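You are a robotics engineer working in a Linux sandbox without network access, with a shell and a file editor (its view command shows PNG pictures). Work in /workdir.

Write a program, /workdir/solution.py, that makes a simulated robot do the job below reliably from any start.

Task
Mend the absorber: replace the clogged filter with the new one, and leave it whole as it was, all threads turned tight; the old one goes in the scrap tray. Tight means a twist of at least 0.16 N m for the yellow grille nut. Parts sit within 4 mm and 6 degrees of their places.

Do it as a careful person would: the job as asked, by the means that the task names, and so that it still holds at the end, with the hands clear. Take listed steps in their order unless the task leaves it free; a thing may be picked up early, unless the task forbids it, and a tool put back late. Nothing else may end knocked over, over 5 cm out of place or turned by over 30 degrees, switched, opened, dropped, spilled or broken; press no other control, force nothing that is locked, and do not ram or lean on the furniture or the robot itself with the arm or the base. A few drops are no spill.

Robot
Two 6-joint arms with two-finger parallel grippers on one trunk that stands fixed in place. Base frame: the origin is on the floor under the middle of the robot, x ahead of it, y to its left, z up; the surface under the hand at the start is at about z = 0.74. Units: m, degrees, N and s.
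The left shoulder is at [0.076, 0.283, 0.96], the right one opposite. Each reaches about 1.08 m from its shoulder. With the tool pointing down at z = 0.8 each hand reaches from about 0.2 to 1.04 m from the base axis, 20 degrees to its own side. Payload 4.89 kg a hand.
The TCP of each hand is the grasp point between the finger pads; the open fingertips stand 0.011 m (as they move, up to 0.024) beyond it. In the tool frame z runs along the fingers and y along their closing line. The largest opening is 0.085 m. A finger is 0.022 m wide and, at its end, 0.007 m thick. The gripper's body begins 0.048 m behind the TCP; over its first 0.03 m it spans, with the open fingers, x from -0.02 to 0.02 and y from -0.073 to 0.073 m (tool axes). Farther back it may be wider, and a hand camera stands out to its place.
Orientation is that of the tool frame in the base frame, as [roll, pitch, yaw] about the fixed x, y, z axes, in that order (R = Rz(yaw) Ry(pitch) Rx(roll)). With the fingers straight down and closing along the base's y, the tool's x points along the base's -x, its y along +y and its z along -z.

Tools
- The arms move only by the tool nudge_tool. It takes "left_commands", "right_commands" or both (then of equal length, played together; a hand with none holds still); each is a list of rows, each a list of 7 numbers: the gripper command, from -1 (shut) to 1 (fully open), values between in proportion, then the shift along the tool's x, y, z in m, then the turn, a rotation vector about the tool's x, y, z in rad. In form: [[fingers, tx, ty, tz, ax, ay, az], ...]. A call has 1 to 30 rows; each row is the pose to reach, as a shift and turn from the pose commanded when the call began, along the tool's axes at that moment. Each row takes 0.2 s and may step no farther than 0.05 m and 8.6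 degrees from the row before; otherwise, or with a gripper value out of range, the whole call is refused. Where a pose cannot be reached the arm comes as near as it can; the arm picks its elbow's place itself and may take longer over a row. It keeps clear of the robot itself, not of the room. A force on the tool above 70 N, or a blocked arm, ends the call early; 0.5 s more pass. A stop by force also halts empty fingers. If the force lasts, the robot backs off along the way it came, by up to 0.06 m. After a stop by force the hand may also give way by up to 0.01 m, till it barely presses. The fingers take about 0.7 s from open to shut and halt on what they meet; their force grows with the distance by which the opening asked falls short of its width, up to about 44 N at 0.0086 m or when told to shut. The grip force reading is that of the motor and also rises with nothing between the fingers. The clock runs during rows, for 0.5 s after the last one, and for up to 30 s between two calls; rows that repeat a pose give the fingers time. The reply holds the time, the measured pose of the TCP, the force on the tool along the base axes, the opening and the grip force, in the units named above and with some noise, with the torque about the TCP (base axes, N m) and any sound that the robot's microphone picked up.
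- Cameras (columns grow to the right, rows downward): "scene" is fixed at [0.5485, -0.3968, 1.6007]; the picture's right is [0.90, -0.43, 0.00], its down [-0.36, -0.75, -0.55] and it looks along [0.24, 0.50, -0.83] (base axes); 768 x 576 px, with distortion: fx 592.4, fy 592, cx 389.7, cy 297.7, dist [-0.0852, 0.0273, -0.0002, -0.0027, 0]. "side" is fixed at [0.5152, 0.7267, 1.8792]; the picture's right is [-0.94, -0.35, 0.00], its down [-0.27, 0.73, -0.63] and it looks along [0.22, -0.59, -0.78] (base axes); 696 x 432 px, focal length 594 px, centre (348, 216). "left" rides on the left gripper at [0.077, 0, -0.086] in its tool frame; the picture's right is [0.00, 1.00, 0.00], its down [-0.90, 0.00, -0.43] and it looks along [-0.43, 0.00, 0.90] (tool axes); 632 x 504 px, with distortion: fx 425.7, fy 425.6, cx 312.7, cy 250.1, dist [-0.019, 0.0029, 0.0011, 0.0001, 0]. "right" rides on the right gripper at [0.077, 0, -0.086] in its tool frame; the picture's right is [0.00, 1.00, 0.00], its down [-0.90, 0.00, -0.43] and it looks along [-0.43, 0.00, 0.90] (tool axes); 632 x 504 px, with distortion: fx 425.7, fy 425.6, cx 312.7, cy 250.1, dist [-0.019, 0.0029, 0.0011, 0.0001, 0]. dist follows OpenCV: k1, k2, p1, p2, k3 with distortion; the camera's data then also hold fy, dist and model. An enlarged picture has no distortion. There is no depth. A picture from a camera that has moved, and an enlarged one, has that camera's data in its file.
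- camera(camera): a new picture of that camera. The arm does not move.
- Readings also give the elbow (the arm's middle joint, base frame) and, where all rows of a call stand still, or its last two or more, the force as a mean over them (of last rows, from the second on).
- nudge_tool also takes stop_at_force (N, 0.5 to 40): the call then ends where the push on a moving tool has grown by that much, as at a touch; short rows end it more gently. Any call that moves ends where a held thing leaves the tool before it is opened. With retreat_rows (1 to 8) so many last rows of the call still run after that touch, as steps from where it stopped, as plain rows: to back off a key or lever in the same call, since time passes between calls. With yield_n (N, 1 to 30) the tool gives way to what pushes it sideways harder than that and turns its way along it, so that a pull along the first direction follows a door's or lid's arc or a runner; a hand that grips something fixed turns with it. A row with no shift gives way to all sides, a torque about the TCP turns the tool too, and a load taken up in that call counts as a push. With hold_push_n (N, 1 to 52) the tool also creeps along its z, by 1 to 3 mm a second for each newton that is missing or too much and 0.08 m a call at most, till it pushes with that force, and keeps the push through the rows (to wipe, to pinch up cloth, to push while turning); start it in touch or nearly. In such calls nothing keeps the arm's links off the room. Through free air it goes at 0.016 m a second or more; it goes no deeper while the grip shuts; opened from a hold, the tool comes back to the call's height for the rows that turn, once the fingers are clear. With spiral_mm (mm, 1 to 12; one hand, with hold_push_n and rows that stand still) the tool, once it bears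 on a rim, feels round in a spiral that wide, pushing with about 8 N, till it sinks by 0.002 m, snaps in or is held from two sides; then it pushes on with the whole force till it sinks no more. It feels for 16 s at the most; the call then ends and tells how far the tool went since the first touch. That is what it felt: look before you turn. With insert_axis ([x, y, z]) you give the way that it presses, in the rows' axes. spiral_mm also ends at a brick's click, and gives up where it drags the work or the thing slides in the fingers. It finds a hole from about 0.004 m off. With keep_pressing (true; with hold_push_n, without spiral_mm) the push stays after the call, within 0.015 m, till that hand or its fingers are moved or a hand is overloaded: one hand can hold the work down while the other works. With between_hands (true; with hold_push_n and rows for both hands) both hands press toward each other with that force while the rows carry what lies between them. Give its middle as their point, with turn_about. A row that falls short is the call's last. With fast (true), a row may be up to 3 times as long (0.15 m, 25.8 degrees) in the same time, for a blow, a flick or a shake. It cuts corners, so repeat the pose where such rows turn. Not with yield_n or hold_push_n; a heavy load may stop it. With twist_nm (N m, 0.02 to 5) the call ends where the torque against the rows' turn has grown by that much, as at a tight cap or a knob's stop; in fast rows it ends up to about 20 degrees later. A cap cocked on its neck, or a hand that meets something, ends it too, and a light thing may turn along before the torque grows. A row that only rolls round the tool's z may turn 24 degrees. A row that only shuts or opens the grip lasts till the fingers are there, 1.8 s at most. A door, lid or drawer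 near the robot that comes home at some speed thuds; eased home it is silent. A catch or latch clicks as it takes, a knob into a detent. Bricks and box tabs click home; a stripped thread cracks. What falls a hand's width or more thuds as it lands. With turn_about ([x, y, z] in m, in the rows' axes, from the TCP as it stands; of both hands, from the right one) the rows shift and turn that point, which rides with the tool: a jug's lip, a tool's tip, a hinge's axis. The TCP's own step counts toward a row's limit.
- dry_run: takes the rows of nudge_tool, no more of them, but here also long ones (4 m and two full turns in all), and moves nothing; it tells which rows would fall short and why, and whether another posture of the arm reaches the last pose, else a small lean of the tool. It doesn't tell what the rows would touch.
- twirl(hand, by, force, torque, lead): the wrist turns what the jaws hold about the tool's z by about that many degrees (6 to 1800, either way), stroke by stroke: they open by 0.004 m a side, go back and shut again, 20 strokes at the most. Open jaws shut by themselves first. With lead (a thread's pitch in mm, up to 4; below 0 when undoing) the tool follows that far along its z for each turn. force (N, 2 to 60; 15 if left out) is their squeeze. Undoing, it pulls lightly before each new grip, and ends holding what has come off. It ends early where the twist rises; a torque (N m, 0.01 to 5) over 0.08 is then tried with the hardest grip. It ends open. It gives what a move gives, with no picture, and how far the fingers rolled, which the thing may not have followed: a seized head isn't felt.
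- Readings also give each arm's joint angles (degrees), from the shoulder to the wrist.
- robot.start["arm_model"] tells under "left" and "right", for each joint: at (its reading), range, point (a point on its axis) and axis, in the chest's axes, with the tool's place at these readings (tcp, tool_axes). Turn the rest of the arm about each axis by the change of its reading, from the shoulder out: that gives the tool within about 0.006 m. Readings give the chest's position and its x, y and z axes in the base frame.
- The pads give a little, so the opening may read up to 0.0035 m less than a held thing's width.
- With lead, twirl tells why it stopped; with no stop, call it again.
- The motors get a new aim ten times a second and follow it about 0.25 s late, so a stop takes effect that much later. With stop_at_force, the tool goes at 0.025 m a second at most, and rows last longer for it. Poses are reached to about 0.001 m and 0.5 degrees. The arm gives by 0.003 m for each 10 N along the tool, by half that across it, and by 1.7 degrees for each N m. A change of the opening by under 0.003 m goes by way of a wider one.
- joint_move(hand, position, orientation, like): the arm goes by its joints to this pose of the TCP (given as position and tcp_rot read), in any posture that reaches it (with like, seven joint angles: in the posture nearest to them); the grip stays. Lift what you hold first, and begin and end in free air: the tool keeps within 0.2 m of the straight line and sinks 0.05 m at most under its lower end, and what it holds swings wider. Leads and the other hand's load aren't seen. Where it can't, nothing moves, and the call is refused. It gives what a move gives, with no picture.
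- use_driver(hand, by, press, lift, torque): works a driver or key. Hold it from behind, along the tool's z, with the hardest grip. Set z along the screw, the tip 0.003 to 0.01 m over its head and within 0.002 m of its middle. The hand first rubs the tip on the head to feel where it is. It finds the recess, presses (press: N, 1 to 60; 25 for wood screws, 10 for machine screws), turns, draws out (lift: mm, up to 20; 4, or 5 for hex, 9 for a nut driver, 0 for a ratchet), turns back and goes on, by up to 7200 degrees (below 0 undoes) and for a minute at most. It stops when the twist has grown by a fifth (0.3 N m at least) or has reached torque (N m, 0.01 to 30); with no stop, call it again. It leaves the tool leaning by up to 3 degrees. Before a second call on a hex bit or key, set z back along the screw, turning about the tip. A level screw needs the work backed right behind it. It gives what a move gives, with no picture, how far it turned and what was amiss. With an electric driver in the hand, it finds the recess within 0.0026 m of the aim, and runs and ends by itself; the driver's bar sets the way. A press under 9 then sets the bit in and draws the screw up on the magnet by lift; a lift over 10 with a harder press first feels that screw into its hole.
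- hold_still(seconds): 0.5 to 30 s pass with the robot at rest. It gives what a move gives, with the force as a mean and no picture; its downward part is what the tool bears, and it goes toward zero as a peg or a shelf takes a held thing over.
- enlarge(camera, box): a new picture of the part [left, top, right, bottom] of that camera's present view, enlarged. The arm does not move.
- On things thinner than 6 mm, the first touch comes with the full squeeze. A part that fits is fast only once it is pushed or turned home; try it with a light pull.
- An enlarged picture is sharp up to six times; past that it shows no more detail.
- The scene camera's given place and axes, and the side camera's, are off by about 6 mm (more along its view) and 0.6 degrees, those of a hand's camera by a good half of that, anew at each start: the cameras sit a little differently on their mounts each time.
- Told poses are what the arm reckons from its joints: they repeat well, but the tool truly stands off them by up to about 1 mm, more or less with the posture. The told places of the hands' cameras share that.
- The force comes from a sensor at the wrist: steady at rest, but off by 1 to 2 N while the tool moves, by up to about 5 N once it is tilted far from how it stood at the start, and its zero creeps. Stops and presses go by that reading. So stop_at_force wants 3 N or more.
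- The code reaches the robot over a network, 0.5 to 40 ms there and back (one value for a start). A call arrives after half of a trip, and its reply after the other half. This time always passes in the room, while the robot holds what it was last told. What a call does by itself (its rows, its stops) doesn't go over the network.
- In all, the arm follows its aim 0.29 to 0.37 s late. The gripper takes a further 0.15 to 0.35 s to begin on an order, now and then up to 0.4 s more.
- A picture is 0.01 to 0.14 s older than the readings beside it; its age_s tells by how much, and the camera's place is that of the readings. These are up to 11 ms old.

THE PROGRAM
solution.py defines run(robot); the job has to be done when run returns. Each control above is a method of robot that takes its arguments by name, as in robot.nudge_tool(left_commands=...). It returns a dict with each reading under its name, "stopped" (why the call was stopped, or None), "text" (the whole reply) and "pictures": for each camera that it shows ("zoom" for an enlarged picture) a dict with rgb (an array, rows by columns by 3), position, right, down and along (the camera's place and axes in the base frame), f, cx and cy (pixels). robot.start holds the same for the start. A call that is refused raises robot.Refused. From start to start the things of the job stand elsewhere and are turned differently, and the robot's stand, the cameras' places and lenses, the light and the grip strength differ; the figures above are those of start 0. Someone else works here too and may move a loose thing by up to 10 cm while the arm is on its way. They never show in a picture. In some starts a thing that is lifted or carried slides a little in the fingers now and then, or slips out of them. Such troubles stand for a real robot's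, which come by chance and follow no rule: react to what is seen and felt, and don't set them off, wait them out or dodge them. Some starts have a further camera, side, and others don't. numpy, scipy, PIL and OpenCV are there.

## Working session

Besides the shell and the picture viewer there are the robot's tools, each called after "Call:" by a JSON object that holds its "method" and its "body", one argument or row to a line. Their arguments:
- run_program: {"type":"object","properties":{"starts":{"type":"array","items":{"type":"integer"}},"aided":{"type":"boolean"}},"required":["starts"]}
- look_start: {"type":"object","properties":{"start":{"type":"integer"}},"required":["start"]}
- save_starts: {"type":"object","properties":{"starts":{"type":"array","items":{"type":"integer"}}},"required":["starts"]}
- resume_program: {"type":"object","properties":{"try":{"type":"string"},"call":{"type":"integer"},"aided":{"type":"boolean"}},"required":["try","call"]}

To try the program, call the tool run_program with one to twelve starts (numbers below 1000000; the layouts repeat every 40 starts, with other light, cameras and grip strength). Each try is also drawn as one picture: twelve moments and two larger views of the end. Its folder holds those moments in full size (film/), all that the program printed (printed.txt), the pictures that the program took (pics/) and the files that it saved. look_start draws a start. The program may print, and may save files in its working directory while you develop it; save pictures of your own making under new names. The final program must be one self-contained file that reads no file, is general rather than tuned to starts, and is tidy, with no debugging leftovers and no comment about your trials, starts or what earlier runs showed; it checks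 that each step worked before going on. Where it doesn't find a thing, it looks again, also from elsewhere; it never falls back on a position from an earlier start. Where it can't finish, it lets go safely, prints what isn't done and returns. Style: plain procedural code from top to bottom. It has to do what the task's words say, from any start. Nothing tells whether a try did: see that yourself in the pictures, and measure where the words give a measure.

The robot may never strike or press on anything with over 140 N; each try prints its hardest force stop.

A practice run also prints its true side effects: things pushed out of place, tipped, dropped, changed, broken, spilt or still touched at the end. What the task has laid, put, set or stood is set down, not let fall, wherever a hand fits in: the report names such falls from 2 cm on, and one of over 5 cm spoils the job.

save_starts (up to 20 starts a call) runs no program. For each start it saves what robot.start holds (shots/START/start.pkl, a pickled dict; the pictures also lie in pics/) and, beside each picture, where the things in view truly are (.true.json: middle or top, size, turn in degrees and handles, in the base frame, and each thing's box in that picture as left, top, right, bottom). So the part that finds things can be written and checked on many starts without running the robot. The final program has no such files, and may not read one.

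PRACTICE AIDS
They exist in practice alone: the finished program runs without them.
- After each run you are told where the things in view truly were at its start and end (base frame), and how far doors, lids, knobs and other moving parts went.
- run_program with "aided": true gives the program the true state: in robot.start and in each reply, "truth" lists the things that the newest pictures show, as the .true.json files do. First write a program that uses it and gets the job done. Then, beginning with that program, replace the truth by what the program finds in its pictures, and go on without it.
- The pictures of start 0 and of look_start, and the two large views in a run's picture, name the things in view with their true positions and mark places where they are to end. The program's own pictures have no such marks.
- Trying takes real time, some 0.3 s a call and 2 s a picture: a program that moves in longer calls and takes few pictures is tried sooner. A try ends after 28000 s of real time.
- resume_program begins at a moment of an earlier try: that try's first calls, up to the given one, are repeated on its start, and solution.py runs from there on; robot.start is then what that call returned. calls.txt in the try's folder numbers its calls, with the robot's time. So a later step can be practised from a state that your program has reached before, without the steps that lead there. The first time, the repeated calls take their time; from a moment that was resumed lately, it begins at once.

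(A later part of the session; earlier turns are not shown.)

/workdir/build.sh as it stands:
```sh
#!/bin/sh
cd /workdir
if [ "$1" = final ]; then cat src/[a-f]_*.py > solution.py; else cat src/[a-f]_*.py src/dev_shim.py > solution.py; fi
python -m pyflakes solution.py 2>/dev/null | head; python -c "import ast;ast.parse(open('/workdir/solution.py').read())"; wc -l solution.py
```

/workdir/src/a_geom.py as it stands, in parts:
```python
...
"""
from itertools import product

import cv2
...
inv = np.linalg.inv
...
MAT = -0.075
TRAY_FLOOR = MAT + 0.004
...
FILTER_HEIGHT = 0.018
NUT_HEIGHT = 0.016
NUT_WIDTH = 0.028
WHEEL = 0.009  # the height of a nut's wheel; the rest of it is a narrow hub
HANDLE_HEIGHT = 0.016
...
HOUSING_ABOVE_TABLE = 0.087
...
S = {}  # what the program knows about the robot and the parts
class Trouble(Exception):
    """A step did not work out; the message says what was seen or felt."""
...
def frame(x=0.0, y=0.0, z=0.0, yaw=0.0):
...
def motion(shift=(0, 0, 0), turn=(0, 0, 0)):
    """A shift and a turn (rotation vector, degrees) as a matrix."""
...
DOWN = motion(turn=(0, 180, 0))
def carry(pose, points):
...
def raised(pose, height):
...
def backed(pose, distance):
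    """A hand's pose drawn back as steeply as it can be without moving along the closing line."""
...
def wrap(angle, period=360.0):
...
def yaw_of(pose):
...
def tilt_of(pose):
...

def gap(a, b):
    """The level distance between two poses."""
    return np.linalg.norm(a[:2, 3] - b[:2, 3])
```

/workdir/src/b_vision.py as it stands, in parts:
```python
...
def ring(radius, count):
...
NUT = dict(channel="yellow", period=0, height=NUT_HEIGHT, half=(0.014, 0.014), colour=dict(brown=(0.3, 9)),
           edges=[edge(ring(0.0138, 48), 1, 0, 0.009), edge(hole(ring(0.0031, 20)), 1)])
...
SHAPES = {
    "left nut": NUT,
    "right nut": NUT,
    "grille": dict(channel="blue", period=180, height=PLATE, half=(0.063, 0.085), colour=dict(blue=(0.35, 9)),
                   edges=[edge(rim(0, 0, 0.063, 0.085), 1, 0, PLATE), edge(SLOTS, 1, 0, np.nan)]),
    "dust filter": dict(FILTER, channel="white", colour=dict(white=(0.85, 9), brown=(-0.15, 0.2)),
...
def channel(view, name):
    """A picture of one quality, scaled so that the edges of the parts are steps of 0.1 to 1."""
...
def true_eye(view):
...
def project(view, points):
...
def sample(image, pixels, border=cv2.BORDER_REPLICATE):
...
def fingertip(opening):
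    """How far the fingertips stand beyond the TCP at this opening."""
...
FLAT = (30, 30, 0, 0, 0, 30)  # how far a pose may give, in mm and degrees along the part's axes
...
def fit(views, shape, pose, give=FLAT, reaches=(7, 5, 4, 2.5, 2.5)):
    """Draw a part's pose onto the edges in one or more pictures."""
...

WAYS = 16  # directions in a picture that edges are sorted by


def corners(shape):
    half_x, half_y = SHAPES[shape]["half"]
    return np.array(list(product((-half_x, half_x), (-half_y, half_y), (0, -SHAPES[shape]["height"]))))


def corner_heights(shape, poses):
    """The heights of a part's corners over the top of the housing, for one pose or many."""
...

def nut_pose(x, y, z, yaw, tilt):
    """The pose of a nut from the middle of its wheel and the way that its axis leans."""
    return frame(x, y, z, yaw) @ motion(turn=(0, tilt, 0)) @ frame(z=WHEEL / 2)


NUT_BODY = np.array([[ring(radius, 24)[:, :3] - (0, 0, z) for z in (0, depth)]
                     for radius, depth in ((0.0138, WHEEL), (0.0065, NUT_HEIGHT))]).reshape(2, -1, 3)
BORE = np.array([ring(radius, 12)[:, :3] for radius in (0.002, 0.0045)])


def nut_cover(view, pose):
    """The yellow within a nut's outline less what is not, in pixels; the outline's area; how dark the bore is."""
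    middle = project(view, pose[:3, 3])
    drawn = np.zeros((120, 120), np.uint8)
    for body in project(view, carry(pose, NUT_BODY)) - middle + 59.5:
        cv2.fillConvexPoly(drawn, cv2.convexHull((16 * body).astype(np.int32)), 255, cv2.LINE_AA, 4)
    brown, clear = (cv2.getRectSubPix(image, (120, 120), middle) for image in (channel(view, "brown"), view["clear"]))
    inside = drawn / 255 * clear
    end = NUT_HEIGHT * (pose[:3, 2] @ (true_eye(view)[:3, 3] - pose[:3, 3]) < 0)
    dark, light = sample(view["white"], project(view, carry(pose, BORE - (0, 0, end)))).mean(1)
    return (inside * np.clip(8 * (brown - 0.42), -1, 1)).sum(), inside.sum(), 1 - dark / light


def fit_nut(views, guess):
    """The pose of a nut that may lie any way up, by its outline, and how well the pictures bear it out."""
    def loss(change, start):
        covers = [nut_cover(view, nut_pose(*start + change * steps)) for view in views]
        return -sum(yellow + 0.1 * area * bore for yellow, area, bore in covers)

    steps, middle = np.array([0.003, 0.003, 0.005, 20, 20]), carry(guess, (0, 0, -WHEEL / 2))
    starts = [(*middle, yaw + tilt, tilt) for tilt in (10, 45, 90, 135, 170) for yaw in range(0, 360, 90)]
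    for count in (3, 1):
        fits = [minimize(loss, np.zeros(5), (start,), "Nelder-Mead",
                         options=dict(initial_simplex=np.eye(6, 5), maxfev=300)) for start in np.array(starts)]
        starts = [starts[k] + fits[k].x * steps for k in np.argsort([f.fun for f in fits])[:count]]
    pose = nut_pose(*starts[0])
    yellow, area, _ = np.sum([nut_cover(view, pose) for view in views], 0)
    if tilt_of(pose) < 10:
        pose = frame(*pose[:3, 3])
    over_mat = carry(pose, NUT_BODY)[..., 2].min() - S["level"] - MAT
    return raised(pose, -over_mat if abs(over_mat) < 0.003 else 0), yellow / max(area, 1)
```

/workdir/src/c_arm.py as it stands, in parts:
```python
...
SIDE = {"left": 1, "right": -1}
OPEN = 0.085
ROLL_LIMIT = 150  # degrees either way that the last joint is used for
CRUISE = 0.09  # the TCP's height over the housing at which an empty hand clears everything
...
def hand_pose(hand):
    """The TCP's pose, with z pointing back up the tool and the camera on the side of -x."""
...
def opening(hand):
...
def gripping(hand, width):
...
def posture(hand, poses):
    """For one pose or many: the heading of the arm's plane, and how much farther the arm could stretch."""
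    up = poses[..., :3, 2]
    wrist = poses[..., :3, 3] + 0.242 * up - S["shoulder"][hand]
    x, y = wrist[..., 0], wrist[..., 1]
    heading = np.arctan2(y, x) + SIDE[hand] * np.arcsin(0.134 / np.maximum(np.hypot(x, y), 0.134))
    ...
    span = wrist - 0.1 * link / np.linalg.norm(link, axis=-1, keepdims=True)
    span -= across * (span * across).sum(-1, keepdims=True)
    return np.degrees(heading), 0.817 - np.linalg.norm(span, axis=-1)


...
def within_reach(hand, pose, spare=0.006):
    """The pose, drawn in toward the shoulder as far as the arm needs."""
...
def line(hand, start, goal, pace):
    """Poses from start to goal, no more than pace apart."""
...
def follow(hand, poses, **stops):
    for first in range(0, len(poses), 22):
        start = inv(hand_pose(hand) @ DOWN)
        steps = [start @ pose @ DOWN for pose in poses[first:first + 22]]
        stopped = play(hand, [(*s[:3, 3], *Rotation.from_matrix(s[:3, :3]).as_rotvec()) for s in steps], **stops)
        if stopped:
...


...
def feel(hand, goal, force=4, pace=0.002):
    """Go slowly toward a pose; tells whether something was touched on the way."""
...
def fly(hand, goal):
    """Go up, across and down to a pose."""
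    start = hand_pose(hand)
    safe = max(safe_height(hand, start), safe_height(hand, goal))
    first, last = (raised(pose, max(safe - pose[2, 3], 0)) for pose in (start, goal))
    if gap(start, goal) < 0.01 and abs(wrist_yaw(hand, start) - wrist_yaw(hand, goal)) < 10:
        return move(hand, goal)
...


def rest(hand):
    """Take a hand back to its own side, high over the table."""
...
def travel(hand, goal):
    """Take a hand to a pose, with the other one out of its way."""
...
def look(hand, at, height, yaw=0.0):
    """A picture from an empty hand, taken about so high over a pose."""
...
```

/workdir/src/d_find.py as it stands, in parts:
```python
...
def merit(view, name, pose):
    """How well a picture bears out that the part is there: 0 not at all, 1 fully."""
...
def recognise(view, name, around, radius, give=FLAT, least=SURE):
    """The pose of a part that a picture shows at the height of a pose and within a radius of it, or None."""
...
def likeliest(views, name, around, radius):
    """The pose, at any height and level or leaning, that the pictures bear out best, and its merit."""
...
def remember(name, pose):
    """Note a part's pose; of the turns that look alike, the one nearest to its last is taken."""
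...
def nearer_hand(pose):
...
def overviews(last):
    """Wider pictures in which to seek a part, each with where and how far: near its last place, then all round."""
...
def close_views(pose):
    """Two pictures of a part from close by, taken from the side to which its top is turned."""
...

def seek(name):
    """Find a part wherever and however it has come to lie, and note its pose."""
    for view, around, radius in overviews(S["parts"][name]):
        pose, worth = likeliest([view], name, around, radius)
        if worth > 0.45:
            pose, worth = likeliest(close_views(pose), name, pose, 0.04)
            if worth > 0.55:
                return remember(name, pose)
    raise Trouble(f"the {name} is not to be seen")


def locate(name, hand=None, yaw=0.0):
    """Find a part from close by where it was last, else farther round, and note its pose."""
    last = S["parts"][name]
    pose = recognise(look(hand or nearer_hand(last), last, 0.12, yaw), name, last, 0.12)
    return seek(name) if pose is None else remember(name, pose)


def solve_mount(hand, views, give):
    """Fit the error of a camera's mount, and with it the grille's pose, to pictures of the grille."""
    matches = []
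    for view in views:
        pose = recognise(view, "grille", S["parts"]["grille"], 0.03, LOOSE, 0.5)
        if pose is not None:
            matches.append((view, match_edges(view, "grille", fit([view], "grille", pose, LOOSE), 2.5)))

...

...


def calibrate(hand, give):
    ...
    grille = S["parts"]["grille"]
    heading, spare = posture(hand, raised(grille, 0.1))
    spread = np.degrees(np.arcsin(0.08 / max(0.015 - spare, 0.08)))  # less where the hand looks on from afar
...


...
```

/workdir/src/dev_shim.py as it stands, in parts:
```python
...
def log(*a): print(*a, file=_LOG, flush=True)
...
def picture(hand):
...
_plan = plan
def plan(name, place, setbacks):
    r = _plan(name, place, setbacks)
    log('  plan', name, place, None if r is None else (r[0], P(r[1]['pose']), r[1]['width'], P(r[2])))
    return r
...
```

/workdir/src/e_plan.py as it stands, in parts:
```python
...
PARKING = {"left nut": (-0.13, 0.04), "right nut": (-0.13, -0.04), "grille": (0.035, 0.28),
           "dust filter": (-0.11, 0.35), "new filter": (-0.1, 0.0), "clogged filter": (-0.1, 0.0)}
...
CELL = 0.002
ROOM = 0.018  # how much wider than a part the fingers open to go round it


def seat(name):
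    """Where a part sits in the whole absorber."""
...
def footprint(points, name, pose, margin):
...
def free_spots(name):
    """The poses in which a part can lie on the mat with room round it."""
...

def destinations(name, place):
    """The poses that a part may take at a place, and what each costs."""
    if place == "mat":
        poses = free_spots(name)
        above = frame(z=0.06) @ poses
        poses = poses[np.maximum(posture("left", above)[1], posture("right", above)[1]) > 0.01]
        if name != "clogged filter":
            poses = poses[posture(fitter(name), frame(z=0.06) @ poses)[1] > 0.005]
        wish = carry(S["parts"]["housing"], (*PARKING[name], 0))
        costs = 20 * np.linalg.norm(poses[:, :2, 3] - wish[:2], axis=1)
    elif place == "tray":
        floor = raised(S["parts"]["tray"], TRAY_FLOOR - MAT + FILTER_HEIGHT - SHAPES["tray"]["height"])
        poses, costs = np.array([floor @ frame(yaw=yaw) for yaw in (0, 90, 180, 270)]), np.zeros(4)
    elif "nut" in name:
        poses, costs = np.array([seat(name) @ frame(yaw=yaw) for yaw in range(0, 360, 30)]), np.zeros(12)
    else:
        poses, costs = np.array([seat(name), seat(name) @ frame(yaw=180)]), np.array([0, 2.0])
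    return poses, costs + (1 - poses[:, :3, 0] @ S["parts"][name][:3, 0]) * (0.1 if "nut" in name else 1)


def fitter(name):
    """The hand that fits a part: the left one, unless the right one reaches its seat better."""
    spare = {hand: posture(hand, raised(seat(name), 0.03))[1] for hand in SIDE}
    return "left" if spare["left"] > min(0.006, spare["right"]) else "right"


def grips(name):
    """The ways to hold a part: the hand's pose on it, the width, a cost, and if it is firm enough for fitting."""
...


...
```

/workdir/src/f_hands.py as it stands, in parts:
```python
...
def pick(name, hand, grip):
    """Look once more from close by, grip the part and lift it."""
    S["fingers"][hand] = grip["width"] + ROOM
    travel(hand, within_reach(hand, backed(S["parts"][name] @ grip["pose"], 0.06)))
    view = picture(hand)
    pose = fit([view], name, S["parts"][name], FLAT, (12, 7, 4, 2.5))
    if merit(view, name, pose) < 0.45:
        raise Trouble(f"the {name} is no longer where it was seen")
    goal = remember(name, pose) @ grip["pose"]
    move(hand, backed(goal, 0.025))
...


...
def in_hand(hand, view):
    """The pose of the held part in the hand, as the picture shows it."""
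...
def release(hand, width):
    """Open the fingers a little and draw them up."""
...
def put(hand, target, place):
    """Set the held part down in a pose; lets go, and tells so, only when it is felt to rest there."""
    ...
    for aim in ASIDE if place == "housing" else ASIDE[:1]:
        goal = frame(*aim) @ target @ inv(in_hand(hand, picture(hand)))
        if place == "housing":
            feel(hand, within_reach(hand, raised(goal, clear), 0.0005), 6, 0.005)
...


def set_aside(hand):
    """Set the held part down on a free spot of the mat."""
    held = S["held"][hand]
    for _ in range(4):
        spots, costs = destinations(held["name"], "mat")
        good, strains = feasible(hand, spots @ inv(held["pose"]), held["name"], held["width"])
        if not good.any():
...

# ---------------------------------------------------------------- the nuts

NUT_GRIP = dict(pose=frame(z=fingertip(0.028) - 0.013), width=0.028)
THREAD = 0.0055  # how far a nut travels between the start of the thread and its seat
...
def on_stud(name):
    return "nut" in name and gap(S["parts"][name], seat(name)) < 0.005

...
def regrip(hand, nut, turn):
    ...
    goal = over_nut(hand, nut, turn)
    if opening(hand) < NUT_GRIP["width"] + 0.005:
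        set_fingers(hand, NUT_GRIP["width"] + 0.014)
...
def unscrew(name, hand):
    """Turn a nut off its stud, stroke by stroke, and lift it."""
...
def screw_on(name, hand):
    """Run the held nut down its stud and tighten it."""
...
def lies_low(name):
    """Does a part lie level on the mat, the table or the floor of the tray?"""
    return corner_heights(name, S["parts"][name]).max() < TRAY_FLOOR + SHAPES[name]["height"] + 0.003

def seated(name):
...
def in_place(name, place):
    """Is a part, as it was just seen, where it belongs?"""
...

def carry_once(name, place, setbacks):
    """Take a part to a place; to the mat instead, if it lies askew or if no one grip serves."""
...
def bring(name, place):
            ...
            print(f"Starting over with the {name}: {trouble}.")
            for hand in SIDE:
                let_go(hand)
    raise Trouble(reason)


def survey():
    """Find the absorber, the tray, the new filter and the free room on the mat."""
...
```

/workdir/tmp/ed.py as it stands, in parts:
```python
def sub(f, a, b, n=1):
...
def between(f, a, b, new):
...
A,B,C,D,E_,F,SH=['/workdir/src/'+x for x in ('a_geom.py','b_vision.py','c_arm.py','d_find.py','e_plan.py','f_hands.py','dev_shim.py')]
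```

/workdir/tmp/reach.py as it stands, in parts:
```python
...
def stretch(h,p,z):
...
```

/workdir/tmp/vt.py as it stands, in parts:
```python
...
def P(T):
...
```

View /workdir/tmp/m.jpg

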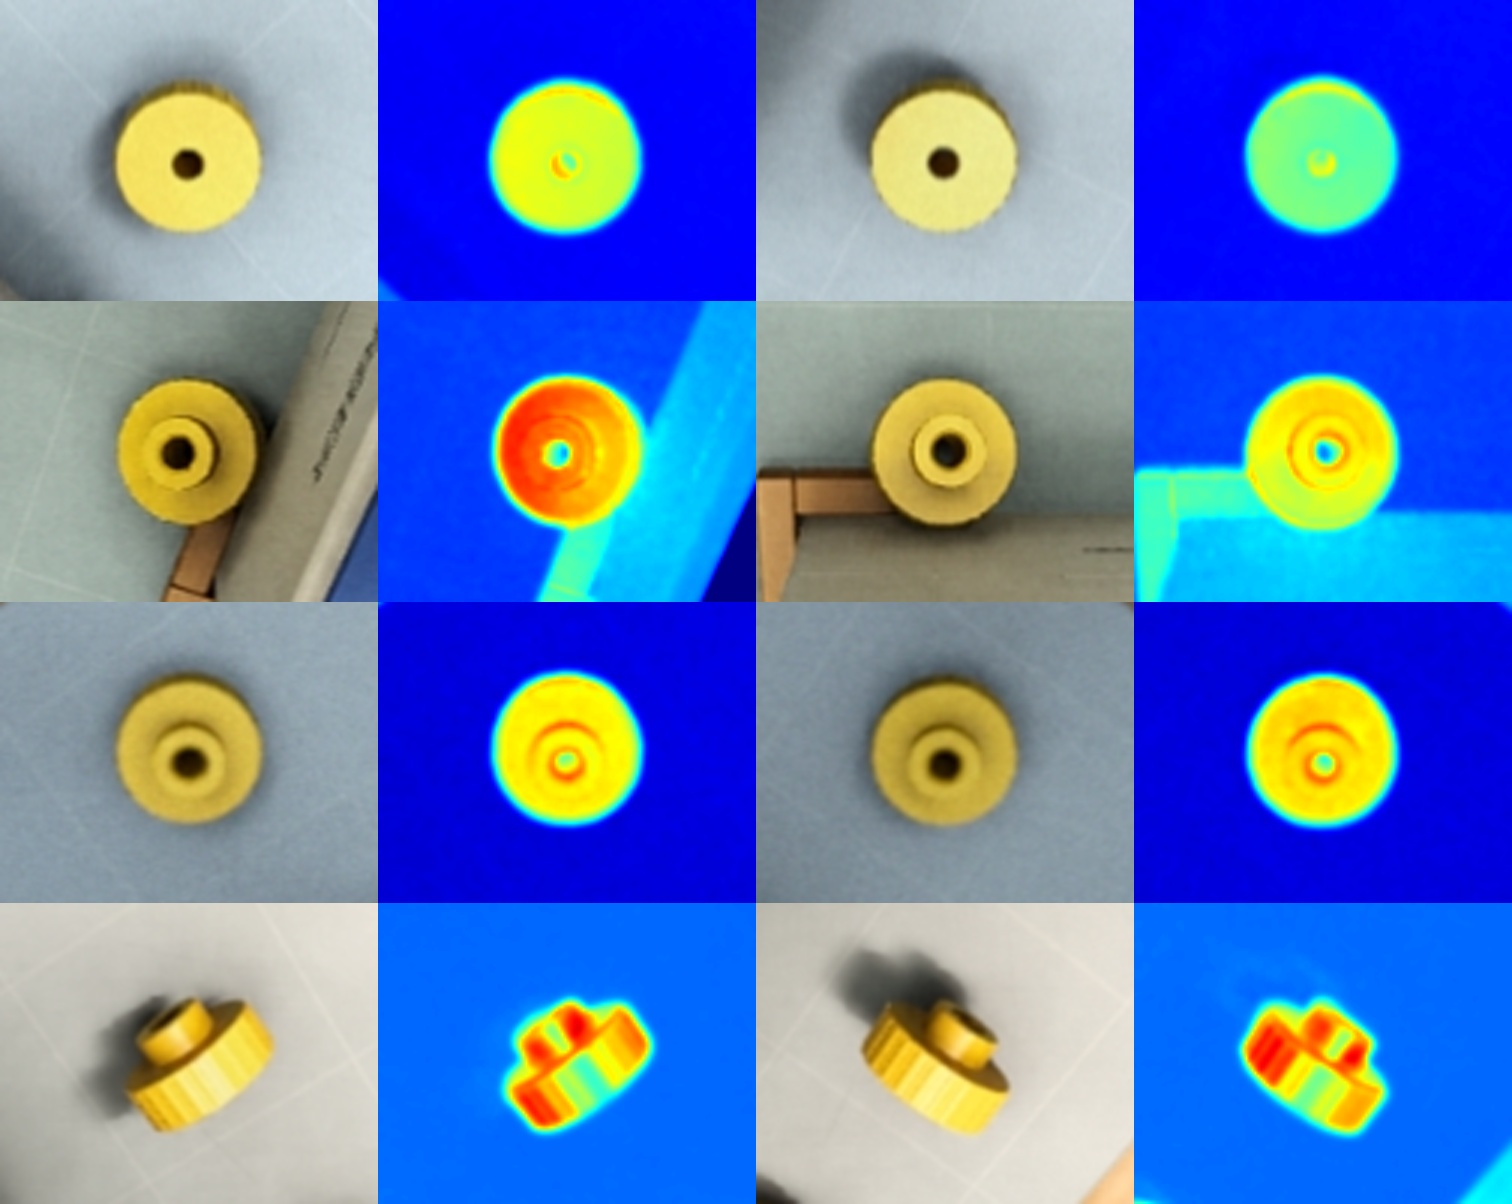

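```bash
cd /workdir && cat tmp/ed.py && cp -r src tmp/src_022 && python - <<'EOF'
exec(open('tmp/ed.py').read())
s=open(B).read()
i=s.index('def nut_pose(')
s=s[:i]+'''NUT_BODY = np.array([[ring(radius, 24)[:, :3] - (0, 0, z) for z in (0, depth)]
                     for radius, depth in ((0.0138, WHEEL), (0.0065, NUT_HEIGHT))]).reshape(2, -1, 3)
NUT_END = np.array([ring(radius, 16)[:, :3] for radius in (0.002, 0.005, 0.0075)])  # in the bore, on and off the hub


def nut_pose(x, y, z, yaw, tilt):
    """The pose of a nut from the middle of its wheel and the way that its axis leans."""
    return frame(x, y, z, yaw) @ motion(turn=(0, tilt, 0)) @ frame(z=WHEEL / 2)


def nut_crop(view, point):
    """The part of a picture round a point: its middle, and 1 for the nut's yellow against -1 for the rest."""
    middle = project(view, point)
    brown, clear = (cv2.getRectSubPix(image, (130, 130), middle) for image in (channel(view, "brown"), view["clear"]))
    ground, yellow = np.percentile(brown, (25, 95))
    return middle, clear * np.clip(8 * (brown - (ground + yellow) / 2), -1, 1)


def nut_cover(view, crop, pose):
    """The yellow within a nut's outline less the rest, the outline's area, and how well its nearer end fits."""
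    middle, yellow = crop
    drawn = np.zeros(yellow.shape, np.uint8)
    for body in project(view, carry(pose, NUT_BODY)) - middle + (len(yellow) - 1) / 2:
        cv2.fillConvexPoly(drawn, cv2.convexHull((16 * body).astype(np.int32)), 255, cv2.LINE_AA, 4)
    sight = true_eye(view)[:3, 3] - pose[:3, 3]
    facing = pose[:3, 2] @ sight / np.linalg.norm(sight)
    rings = project(view, carry(pose, NUT_END - (0, 0, NUT_HEIGHT * (facing < 0))))
    bore, face, beside = sample(channel(view, "white"), rings).mean(1)
    hub = np.clip(1 - beside / face - 0.04, -0.04, 0.04)
    return (drawn * yellow).sum() / 255, drawn.sum() / 255, 0.1 * (1 - bore / face) - facing * hub


def fit_nut(views, guess):
    """The pose of a nut that may lie any way up, by its outline, and how well the pictures bear it out."""
    def covers(pose):
        return np.array([nut_cover(view, crop, pose) for view, crop in zip(views, crops)]).T

    def loss(change, start):
        yellow, area, end = covers(nut_pose(*start + change * steps))
        return -(yellow + area * end).sum()

    steps, middle = np.array([0.003, 0.003, 0.005, 20, 20]), carry(guess, (0, 0, -WHEEL / 2))
    crops = [nut_crop(view, middle) for view in views]
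    starts = [(*middle, yaw + tilt, tilt) for tilt in (10, 45, 90, 135, 170) for yaw in range(0, 360, 90)]
    for count in (3, 1):
        fits = [minimize(loss, np.zeros(5), (start,), "Nelder-Mead",
                         options=dict(initial_simplex=np.eye(6, 5), maxfev=300)) for start in np.array(starts)]
        starts = [starts[k] + fits[k].x * steps for k in np.argsort([each.fun for each in fits])[:count]]
    x, y, z, yaw, tilt = starts[0]
    yellow, area, _ = covers(nut_pose(x, y, z, yaw, tilt))
    pose = nut_pose(x, y, z, yaw, tilt - wrap(tilt, 90) * (abs(wrap(tilt, 90)) < 10))
    over_mat = carry(pose, NUT_BODY)[..., 2].min() - S["level"] - MAT
    return raised(pose, -over_mat * (abs(over_mat) < 0.003)), yellow.sum() / max(area.sum(), 1)
'''
open(B,'w').write(s)
EOF
(python tmp/q7.py '022_start1*' '022_start9' > tmp/o1.txt 2>&1 &  python tmp/q7.py '022_start[2-6]*' '021*' > tmp/o2.txt 2>&1; wait); cat tmp/o1.txt tmp/o2.txt
```

```text
def sub(f, a, b, n=1):
    s=open(f).read(); assert s.count(a)>=1, (f, a); assert n==0 or s.count(a)==n, (f,a,s.count(a)); open(f,'w').write(s.replace(a,b))
def between(f, a, b, new):
    s=open(f).read(); i=s.index(a); j=s.index(b,i) if b else len(s); open(f,'w').write(s[:i]+new+s[j:])
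A,B,C,D,E_,F,SH=['/workdir/src/'+x for x in ('a_geom.py','b_vision.py','c_arm.py','d_find.py','e_plan.py','f_hands.py','dev_shim.py')]
022_start1 96 true tilt 0 got 0 err [-0.5  0.7  0.7] w 0.98 2s
022_start1 152 true tilt 90 got 90 err [-0.3  0.2  0.5] w 0.88 2s
022_start11 92 true tilt 0 got 0 err [-0.4  0.   1.7] w 0.99 2s
022_start11 357 true tilt 158 got 157 err [-0.4  0.2  0.1] w 0.95 2s
022_start11 447 true tilt 180 got 180 err [0.1 0.4 0.4] w 0.97 2s
022_start13 410 true tilt 0 got 0 err [ 0.8 -0.1  2.3] w 0.99 2s
022_start14 92 true tilt 0 got 0 err [-0.5 -0.2  1.6] w 0.99 2s
022_start14 160 true tilt 0 got 0 err [ 0.7 -0.1  0.3] w 0.97 2s
022_start14 324 true tilt 0 got 0 err [-0.2  0.4  1.3] w 0.99 2s
022_start14 417 true tilt 0 got 0 err [-0.5 -0.   1.3] w 0.99 2s
022_start20 92 true tilt 180 got 180 err [0.1 0.1 1. ] w 0.96 2s
022_start20 427 true tilt 180 got 180 err [0.1 0.3 1. ] w 0.96 2s
022_start20 450 true tilt 180 got 180 err [0.6 0.1 1. ] w 0.98 2s
022_start20 485 true tilt 180 got 180 err [ 0.2 -0.6  1. ] w 0.97 2s
022_start20 556 true tilt 180 got 180 err [ 0.4 -0.6  1. ] w 0.96 2s
022_start20 579 true tilt 180 got 180 err [0.  0.2 1. ] w 0.96 2s
022_start21 92 true tilt 0 got 0 err [-0.6  0.4  0.7] w 0.98 2s
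022_start21 148 true tilt 0 got 0 err [-0.4  0.1  2.3] w 0.99 2s
022_start21 466 true tilt 0 got 0 err [-0.4 -0.6  0.7] w 0.97 2s
022_start29 332 true tilt 0 got 0 err [-1.2 -0.2  0.1] w 0.96 2s
022_start38 328 true tilt 39 got 38 err [-0.1  0.2  1.5] w 0.95 2s
022_start38 436 true tilt 90 got 90 err [-0.6  0.   1. ] w 0.91 2s
022_start38 499 true tilt 180 got 180 err [0.8 0.1 1.2] w 0.96 2s
022_start38 522 true tilt 180 got 180 err [0.2 0.2 1.2] w 0.96 2s
022_start38 656 true tilt 180 got 180 err [ 0.1 -0.1  1.2] w 0.96 2s
022_start5 150 true tilt 0 got 0 err [-0.3 -0.5  0.8] w 0.98 2s
022_start5 379 true tilt 0 got 0 err [ 0.3 -0.3  0.8] w 0.97 2s
022_start6 99 true tilt 90 got 90 err [ 0.  -0.1  0.5] w 0.94 2s
```

```bash
cd /workdir && python - <<'EOF'
exec(open('tmp/ed.py').read())
# --- vision
s=open(B).read()
body='''NUT_BODY = np.array([[ring(radius, 24)[:, :3] - (0, 0, z) for z in (0, depth)]
                     for radius, depth in ((0.0138, WHEEL), (0.0065, NUT_HEIGHT))]).reshape(2, -1, 3)
NUT_END = np.array([ring(radius, 16)[:, :3] for radius in (0.002, 0.005, 0.0075)])  # in the bore, on and off the hub
'''
s=s.replace(body+'\n\n','')
s=s.replace('WAYS = 16  # directions in a picture that edges are sorted by\n','WAYS = 16  # directions in a picture that edges are sorted by\n'+body)
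s=s.replace('''def corners(shape):
''','''def corners(shape):
    if SHAPES[shape] is NUT:
        return NUT_BODY[:, ::2].reshape(-1, 3)
''')
open(B,'w').write(s)

# --- arm
sub(C,'''    """For one pose or many: the heading of the arm's plane, and how much farther the arm could stretch."""''',
'''    """For one pose or many: the heading of the arm's plane, how much farther it could stretch, the wrist's height."""''')
sub(C,'''    span -= across * (span * across).sum(-1, keepdims=True)
    return np.degrees(heading), 0.817 - np.linalg.norm(span, axis=-1)''','''    span -= across * (span * across).sum(-1, keepdims=True)
    height = np.minimum(wrist[..., 2], span[..., 2]) + S["shoulder"][hand][2]
    return np.degrees(heading), 0.817 - np.linalg.norm(span, axis=-1), height''')
sub(C,'''        start = inv(hand_pose(hand) @ DOWN)
        steps = [start @ pose @ DOWN for pose in poses[first:first + 22]]
''','''        start = hand_pose(hand)
        way = line(hand, start, poses[first], 0.045)[:-1] + poses[first:first + 22]
        steps = [inv(start @ DOWN) @ pose @ DOWN for pose in way[:30]]
''')

# --- find
sub(D,'heading, spare = posture(hand, raised(grille, 0.1))','heading, spare, _ = posture(hand, raised(grille, 0.1))')
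between(D,'def seek(name):','def solve_mount','''def seek(name):
    """Find a part wherever and however it has come to lie, and note its pose."""
    for view, around, radius in overviews(S["parts"][name]):
        pose, worth = likeliest([view], name, around, radius)
        if worth < 0.45:
            continue
        views = close_views(pose)
        pose, worth = likeliest(views, name, pose, 0.04)
        if "nut" in name and worth > 0.35:
            outline, worth = fit_nut(views, pose)
            pose = outline if tumbled(outline) or tumbled(pose) else pose
        if worth > 0.55:
            return remember(name, pose)
    raise Trouble(f"the {name} is not to be seen")


def locate(name, hand=None, yaw=0.0):
    """Find a part from close by where it was last, else farther round, and note its pose."""
    last = S["parts"][name]
    pose = None if tumbled(last) else recognise(look(hand or nearer_hand(last), last, 0.12, yaw), name, last, 0.12)
    return seek(name) if pose is None else remember(name, pose)


''')
sub(A,'''def gap(a, b):''','''def tumbled(pose):
    return tilt_of(pose) > 8


def gap(a, b):''')

# --- plan
between(E_,'def destinations(','def fitter','''def destinations(name, place):
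    """The poses that a part may take at a place, and what each costs."""
    if place in ("mat", "rim", "back"):
        poses = free_spots(name)
        hands = SIDE if name == "clogged filter" else [fitter(name)]
        poses = poses[np.max([posture(hand, frame(z=0.06) @ poses)[1] for hand in hands], 0) > 0.01]
        if place == "rim":
            poses = poses @ nut_pose(0, 0, NUT_WIDTH / 2 - NUT_HEIGHT, 0, 90)
            righting = poses @ wheel_grip(-35, 0, 0.004)
            poses = poses[np.any([feasible(hand, righting, name, NUT_WIDTH)[0] for hand in SIDE], 0)]
            poses = np.vstack([poses, poses @ frame(yaw=180)])
        elif place == "back":
            poses = poses @ nut_pose(0, 0, WHEEL / 2 - NUT_HEIGHT, 0, 180)
        wish = carry(S["parts"]["housing"], (*PARKING[name], 0))
        costs = 20 * np.linalg.norm(poses[:, :2, 3] - wish[:2], axis=1)
    elif place == "tray":
        floor = raised(S["parts"]["tray"], TRAY_FLOOR - MAT + FILTER_HEIGHT - SHAPES["tray"]["height"])
        poses, costs = np.array([floor @ frame(yaw=yaw) for yaw in (0, 90, 180, 270)]), np.zeros(4)
    elif "nut" in name:
        poses, costs = seat(name) @ TURNS, np.zeros(len(TURNS))
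    else:
        poses, costs = np.array([seat(name), seat(name) @ frame(yaw=180)]), np.array([0, 2.0])
    return poses, costs + (1 - poses[:, :3, 0] @ S["parts"][name][:3, 0]) * ("nut" not in name)


''')
sub(E_,'''ROOM = 0.018  # how much wider than a part the fingers open to go round it
''','''ROOM = 0.018  # how much wider than a part the fingers open to go round it
TURNS = np.array([frame(yaw=yaw) for yaw in range(0, 360, 30)])
''')
between(E_,'def grips(name):',None,'''def wheel_grip(lean, offset, depth):
    """The hand's pose on a nut, leaning so far, with the fingertips so far aside of and past the wheel's middle."""
    return frame(z=-WHEEL / 2) @ motion(turn=(0, lean, 0)) @ frame(offset, 0, fingertip(NUT_WIDTH) - depth)


def grips(name):
    """The ways to hold a part: the hand's pose on it, the width, a cost, and if it is firm enough for fitting."""
    if "nut" in name:
        pinches = [(0, 0.0085, 0), (0, 0.004, 1), (-0.008, 0.001, 3), (0.008, 0.001, 3)]
        return [dict(pose=wheel_grip(lean, offset, depth), width=NUT_WIDTH, cost=cost + 0.02 * abs(lean),
                     firm=cost == lean == 0) for lean, (offset, depth, cost) in product(range(-180, 180, 5), pinches)]
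    if name == "grille":
        lines = [(frame(z=HANDLE_HEIGHT, yaw=90), 0.0128, 0.013, (0, -0.012, 0.012), 0)]
    else:
        lines = [(frame(), 0.012, 0.0095, (0, -0.015, 0.015, -0.03, 0.03), 0)]
        lines += [(frame(yaw=yaw) @ frame(y=0.0535), 0.003, 0.0095, (-0.03, 0.03), 6) for yaw in (0, 90, 180, 270)]
    ways = []
    for middle, width, depth, offsets, cost in lines:
        for flip, offset, lean in product((0, 180), offsets, range(-35, 36, 5)):
            tips = middle @ frame(yaw=flip) @ frame(x=offset, z=0.011 * abs(np.sin(np.radians(lean))) - depth)
            ways.append(dict(pose=tips @ motion(turn=(0, lean, 0)) @ frame(z=fingertip(width)), width=width,
                             cost=cost + 50 * abs(offset) + 0.1 * abs(lean), firm=abs(offset) < 0.02 and abs(lean) < 20))
    return ways


def hand_points(width):
    """Points on the outside of the fingers, the gripper, its camera and the wrist, in the hand's frame."""
    half = (width + ROOM) / 2
    fingers = [(0.011, half + 0.008, -fingertip(width)), (0.016, half + 0.03, 0.015), (0.02, 0.073, 0.048)]
    body = [(0.02, 0.03, 0.048), (0.045, 0.045, 0.1), (0.05, 0.05, 0.135), (0.06, 0.06, 0.17)]
    points = [(a * x, b * y, z) for x, y, z in fingers for a, b in product((-1, 1), (-1, 1))]
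    points += [(a * x, b * y, z) for x, y, z in body for a, b in product((-1, 0, 1), (-1, 0, 1)) if a or b]
    return np.array(points + [(x, y, z) for x, z in ((-0.06, 0.06), (-0.1, 0.07)) for y in (-0.025, 0, 0.025)])


def feasible(hand, poses, name, width, floor=MAT):
    """Which of these poses the hand reaches, with room to lift and without meeting anything, and how easily."""
    heading, spare, _ = posture(hand, frame(z=0.005 if "nut" in name else 0.035) @ poses)
    rolls = wrap(np.degrees(np.arctan2(-poses[:, 0, 1], poses[:, 1, 1])) - heading)
    good = (spare > 0.001) & (np.abs(rolls) < ROLL_LIMIT) & (tilt_of(poses) < 57)
    good &= posture(hand, poses)[2] > S["level"] + 0.07
    points = hand_points(width) @ poses[good, :3, :3].transpose(0, 2, 1) + poses[good, None, :3, 3]
    hit = points[..., 2] < S["level"] + floor + 0.0005
    for other, pose in S["parts"].items():
        if other != name:
            local = carry(inv(pose), points)
            inside = np.abs(local[..., :2]).max(-1) < SHAPES[other].get("hollow", 0)
            hit |= footprint(points, other, pose, 0.004) & ~inside & (local[..., 2] < 0.0015)
    good[good] = ~hit.any(1)
    return good, 0.2 * (rolls / 90) ** 2 + 0.025 * tilt_of(poses) + 150 * np.maximum(0.008 - spare, 0)


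def plan(name, place, setbacks, firm):
    """The easiest way to take a part to a place, varied after setbacks: hand, grip and pose, or None."""
    poses, costs = destinations(name, place)
    part, turns = S["parts"][name], TURNS if "nut" in name else TURNS[:1]
    floor = MAT if corner_heights(name, part).min() > MAT - 0.005 else -HOUSING_ABOVE_TABLE
    best, least = None, np.inf
    for grip, hand in product(sorted(grips(name), key=lambda grip: grip["cost"]), SIDE):
        good, strains = feasible(hand, part @ turns @ grip["pose"], name, grip["width"], floor)
        strains = np.where(good, strains + S["chance"].uniform(0, 1.5 * max(setbacks - 1, 0), len(turns)), np.inf)
        turn, cost = turns[strains.argmin()], grip["cost"] + strains.min() + 0.5 * (hand == "right")
        near = cost + costs < least
        if near.any() and (grip["firm"] or not firm):
            good, strains = feasible(hand, poses[near] @ grip["pose"], name, grip["width"])
            totals = np.where(good, cost + strains + costs[near], np.inf)
            if totals.min() < least:
                best = hand, dict(grip, pose=turn @ grip["pose"]), poses[near][totals.argmin()] @ inv(turn)
                least = totals.min()
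    return best
''')

# --- hands
sub(F,'''    travel(hand, within_reach(hand, backed(S["parts"][name] @ grip["pose"], 0.06)))
    view = picture(hand)
    pose = fit([view], name, S["parts"][name], FLAT, (12, 7, 4, 2.5))
    if merit(view, name, pose) < 0.45:
        raise Trouble(f"the {name} is no longer where it was seen")
''','''    pose = S["parts"][name]
    travel(hand, within_reach(hand, backed(pose @ grip["pose"], 0.06)))
    if not ("nut" in name and tumbled(pose)):
        view = picture(hand)
        pose = fit([view], name, pose, FLAT, (12, 7, 4, 2.5))
        if merit(view, name, pose) < 0.45:
            raise Trouble(f"the {name} is no longer where it was seen")
''')
sub(F,'''        goal = frame(*aim) @ target @ inv(in_hand(hand, picture(hand)))
''','''        goal = frame(*aim) @ target @ inv(held["pose"] if "nut" in name else in_hand(hand, picture(hand)))
''')
between(F,'def set_aside(hand):','# ---------------------------------------------------------------- the nuts','''def set_aside(hand, place="mat"):
    """Set the held part down on a free spot of the mat: upright or, a nut, on its rim or its back."""
    held = S["held"][hand]
    for _ in range(4):
        spots, costs = destinations(held["name"], place)
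        if place != "mat":
            spots, costs = (spots[:, None] @ TURNS).reshape(-1, 4, 4), costs.repeat(len(TURNS))
        good, strains = feasible(hand, spots @ inv(held["pose"]), held["name"], held["width"])
        if not good.any():
            break
        spot = spots[np.where(good, costs + strains, np.inf).argmin()]
        if put(hand, spot, "mat"):
            return
        S["bare"] &= ~footprint(S["cells"], held["name"], spot, 0)
    raise Trouble(f"there is no room on the mat for the {held['name']}")


def let_go(hand):
    """After a trouble: set down what a hand still holds, and draw the hand up."""
    def holding():
        return hand in S["held"] and gripping(hand, S["held"][hand]["width"])

    with suppress(Trouble, S["robot"].Refused):
        if holding():
            set_aside(hand)
    with suppress(Trouble, S["robot"].Refused):
        if holding():
            feel(hand, raised(hand_pose(hand), S["level"] - HOUSING_ABOVE_TABLE - hand_pose(hand)[2, 3]), 4, 0.003)
    with suppress(Trouble, S["robot"].Refused):
        if hand in S["held"] or hand_pose(hand)[2, 3] < S["level"] + CRUISE - 0.03:
            release(hand, min(opening(hand), OPEN - ROOM))


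''')
# set_aside stays simple: rim/back go through put with the planned target
sub(F,'''def set_aside(hand, place="mat"):
    """Set the held part down on a free spot of the mat: upright or, a nut, on its rim or its back."""''','''def set_aside(hand):
    """Set the held part down on a free spot of the mat."""''')
sub(F,'''        spots, costs = destinations(held["name"], place)
        if place != "mat":
            spots, costs = (spots[:, None] @ TURNS).reshape(-1, 4, 4), costs.repeat(len(TURNS))
''','''        spots, costs = destinations(held["name"], "mat")
''')
sub(A,'from itertools import product\n','from contextlib import suppress\nfrom itertools import product\n')
sub(F,'NUT_GRIP = dict(pose=frame(z=fingertip(0.028) - 0.013), width=0.028)','NUT_GRIP = dict(pose=wheel_grip(0, 0, 0.0085), width=NUT_WIDTH)')
sub(F,'NUT_GRIP["width"]','NUT_WIDTH',0)
sub(F,'''    return corner_heights(name, S["parts"][name]).max() < TRAY_FLOOR + SHAPES[name]["height"] + 0.003''',
'''    pose = S["parts"][name]
    return not tumbled(pose) and corner_heights(name, pose).max() < TRAY_FLOOR + SHAPES[name]["height"] + 0.003''')
sub(F,'''    return "nut" in name and gap(S["parts"][name], seat(name)) < 0.005''','''    return "nut" in name and gap(S["parts"][name], seat(name)) < 0.005 and not tumbled(S["parts"][name])''')
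between(F,'def carry_once(','def survey','''def choose(name, place, setbacks):
    """Where to take a part next, and how: to its place if one grip serves, else to where it can be gripped anew."""
    options = [(place, place == "housing")] if lies_low(name) or seated(name) else []
    options += [("mat", False)] + ([("rim", False), ("back", False)] if "nut" in name else [(place, False)])
    for stop, firm in options:
        way = plan(name, stop, setbacks, firm)
        if way is not None:
            return stop, *way
    raise Trouble(f"neither hand can grip the {name} where it lies")


def carry_once(name, place, setbacks):
    """Take a part to its place, or one step toward it."""
    if on_stud(name):
        unscrew(name, fitter(name))
        return set_aside(fitter(name))
    if place == "tray":
        locate("tray")
    place, hand, grip, target = choose(name, place, setbacks)
    if place == "housing" and "nut" not in name:
        target = inv(S["parts"]["housing"]) @ target
        target = locate("housing", hand, yaw_of(S["parts"]["housing"] @ target @ grip["pose"])) @ target
    pick(name, hand, grip)
    if place == "mat":
        set_aside(hand)
    elif place == "housing" and "nut" in name:
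        screw_on(name, hand)
    elif not put(hand, target, "mat" if "nut" in name else place):
        raise Trouble(f"the {name} does not come to rest where it is set")


def bring(name, place):
    """Get a part to a place, beginning anew from where it lies whenever something goes wrong."""
    reason, setbacks, in_doubt = f"the {name} does not stay where it is set", 0, False
    for _ in range(18):
        try:
            if in_doubt:
                seek(name)
            else:
                locate(name, fitter(name) if on_stud(name) else None)
                if in_place(name, place):
                    return
            carry_once(name, place, setbacks)
            in_doubt = False
        except (Trouble, S["robot"].Refused) as trouble:
            reason, setbacks, in_doubt = trouble, setbacks + 1, True
            print(f"Starting over with the {name}: {trouble}.")
            for hand in SIDE:
                let_go(hand)
    raise Trouble(reason)


''')
sub(F,'''    for hand in SIDE:
        let_go(hand)
        rest(hand)''','''    for hand in SIDE:
        let_go(hand)
        with suppress(Trouble, robot.Refused):
            rest(hand)''')
sub(SH,'''def plan(name, place, setbacks):
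    r = _plan(name, place, setbacks)
    log('  plan', name, place, None if r is None else (r[0], P(r[1]['pose']), r[1]['width'], P(r[2])))''','''def plan(name, place, setbacks, firm):
    t = _time.time(); r = _plan(name, place, setbacks, firm)
    log('  plan', name, place, None if r is None else (r[0], P(r[1]['pose']), r[1]['width'], P(r[2]), 'tilts %.0f %.0f' % (tilt_of(S['parts'][name] @ r[1]['pose']), tilt_of(r[2] @ r[1]['pose']))), '%.1fs' % (_time.time() - t))''')
EOF
./build.sh; cat tmp/t6.py
```

```text
1557 solution.py
exec(open('tmp/vt.py').read())
ns=use('019_start0'); VV=[V(n) for n in ns if n<40][-4:-2]; S['parts']={k:p for k,p in RUN['by'][[n for n in ns if n>40][0]]['parts'].items() if k in('housing','tray','new filter')}
map_mat([*VV]); H0=S['parts']['housing']; rel=carry(inv(H0),S['cells']); bare0=S['bare']&~footprint(S['cells'],'new filter',S['parts']['new filter'],0.02)
bare0|=(rel[...,0]>-0.17)&(rel[...,0]<0.155)&(rel[...,1]>-0.42)&(rel[...,1]<-0.11)
seen=set(); rng=np.random.default_rng(0); jit=float(sys.argv[1]) if len(sys.argv)>1 else 0
for i in range(40):
    th={}
    for f in glob.glob(f'shots/{i}/pics/*.true.json'):
        for t in json.load(open(f))['things']:
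            if 'centre' in t: th[t['name']]=t
    g=th['blue grille']['centre']; n=th['new filter']; key=(*g,*n['centre'],n['yaw'])
    if key in seen and not jit: continue
    seen.add(key)
    H=frame(g[0],g[1],0.827); S['level']=0.827; S['cells']=carry(H,rel); S['bare']=bare0
    S['parts']={'housing':H,'tray':H@frame(-0.082,-0.27,MAT+0.022),'new filter':frame(*n['centre'][:2],0.77,wrap(n['yaw']+90,180))}
    if jit:
        sp=free_spots('new filter'); sp=sp[np.linalg.norm(sp[:,:2,3]-n['centre'][:2],axis=1)<jit]
        if len(sp): S['parts']['new filter']=sp[rng.integers(len(sp))]
    for k in SEATS:
        if k!='new filter': S['parts'][k]=seat(k)
    out=[]; t0=time.time(); nf=S['parts']['new filter']
    for name,place in [('left nut','mat'),('right nut','mat'),('grille','mat'),('dust filter','mat'),('clogged filter','tray'),('new filter','housing'),('dust filter','housing'),('grille','housing'),('right nut','housing'),('left nut','housing')]:
        for k in range(3):
            p=plan(name,place,0); pl=place
            if p is None: p=plan(name,'mat',0); pl='mat'
            if p is None: out.append(name+' NONE'); break
            hand,grip,pose=p; S['parts'][name]=pose; r=inv(H)@pose
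            if grip['cost']>0 or hand=='right' or pl!=place or (i==0): out.append('%s>%s %s l%d c%.1f'%(name[:5],pl[:3],hand[0],tilt_of(grip['pose']),grip['cost'])+(' (%.2f %.2f %.0f)'%(*r[:2,3],yaw_of(r)) if pl=='mat' else ''))
            if pl==place: break
    print(i,g[:2],np.round((inv(H)@nf)[:2,3],2),round(yaw_of(nf)),'|'.join(out),'%.1fs'%(time.time()-t0))
```

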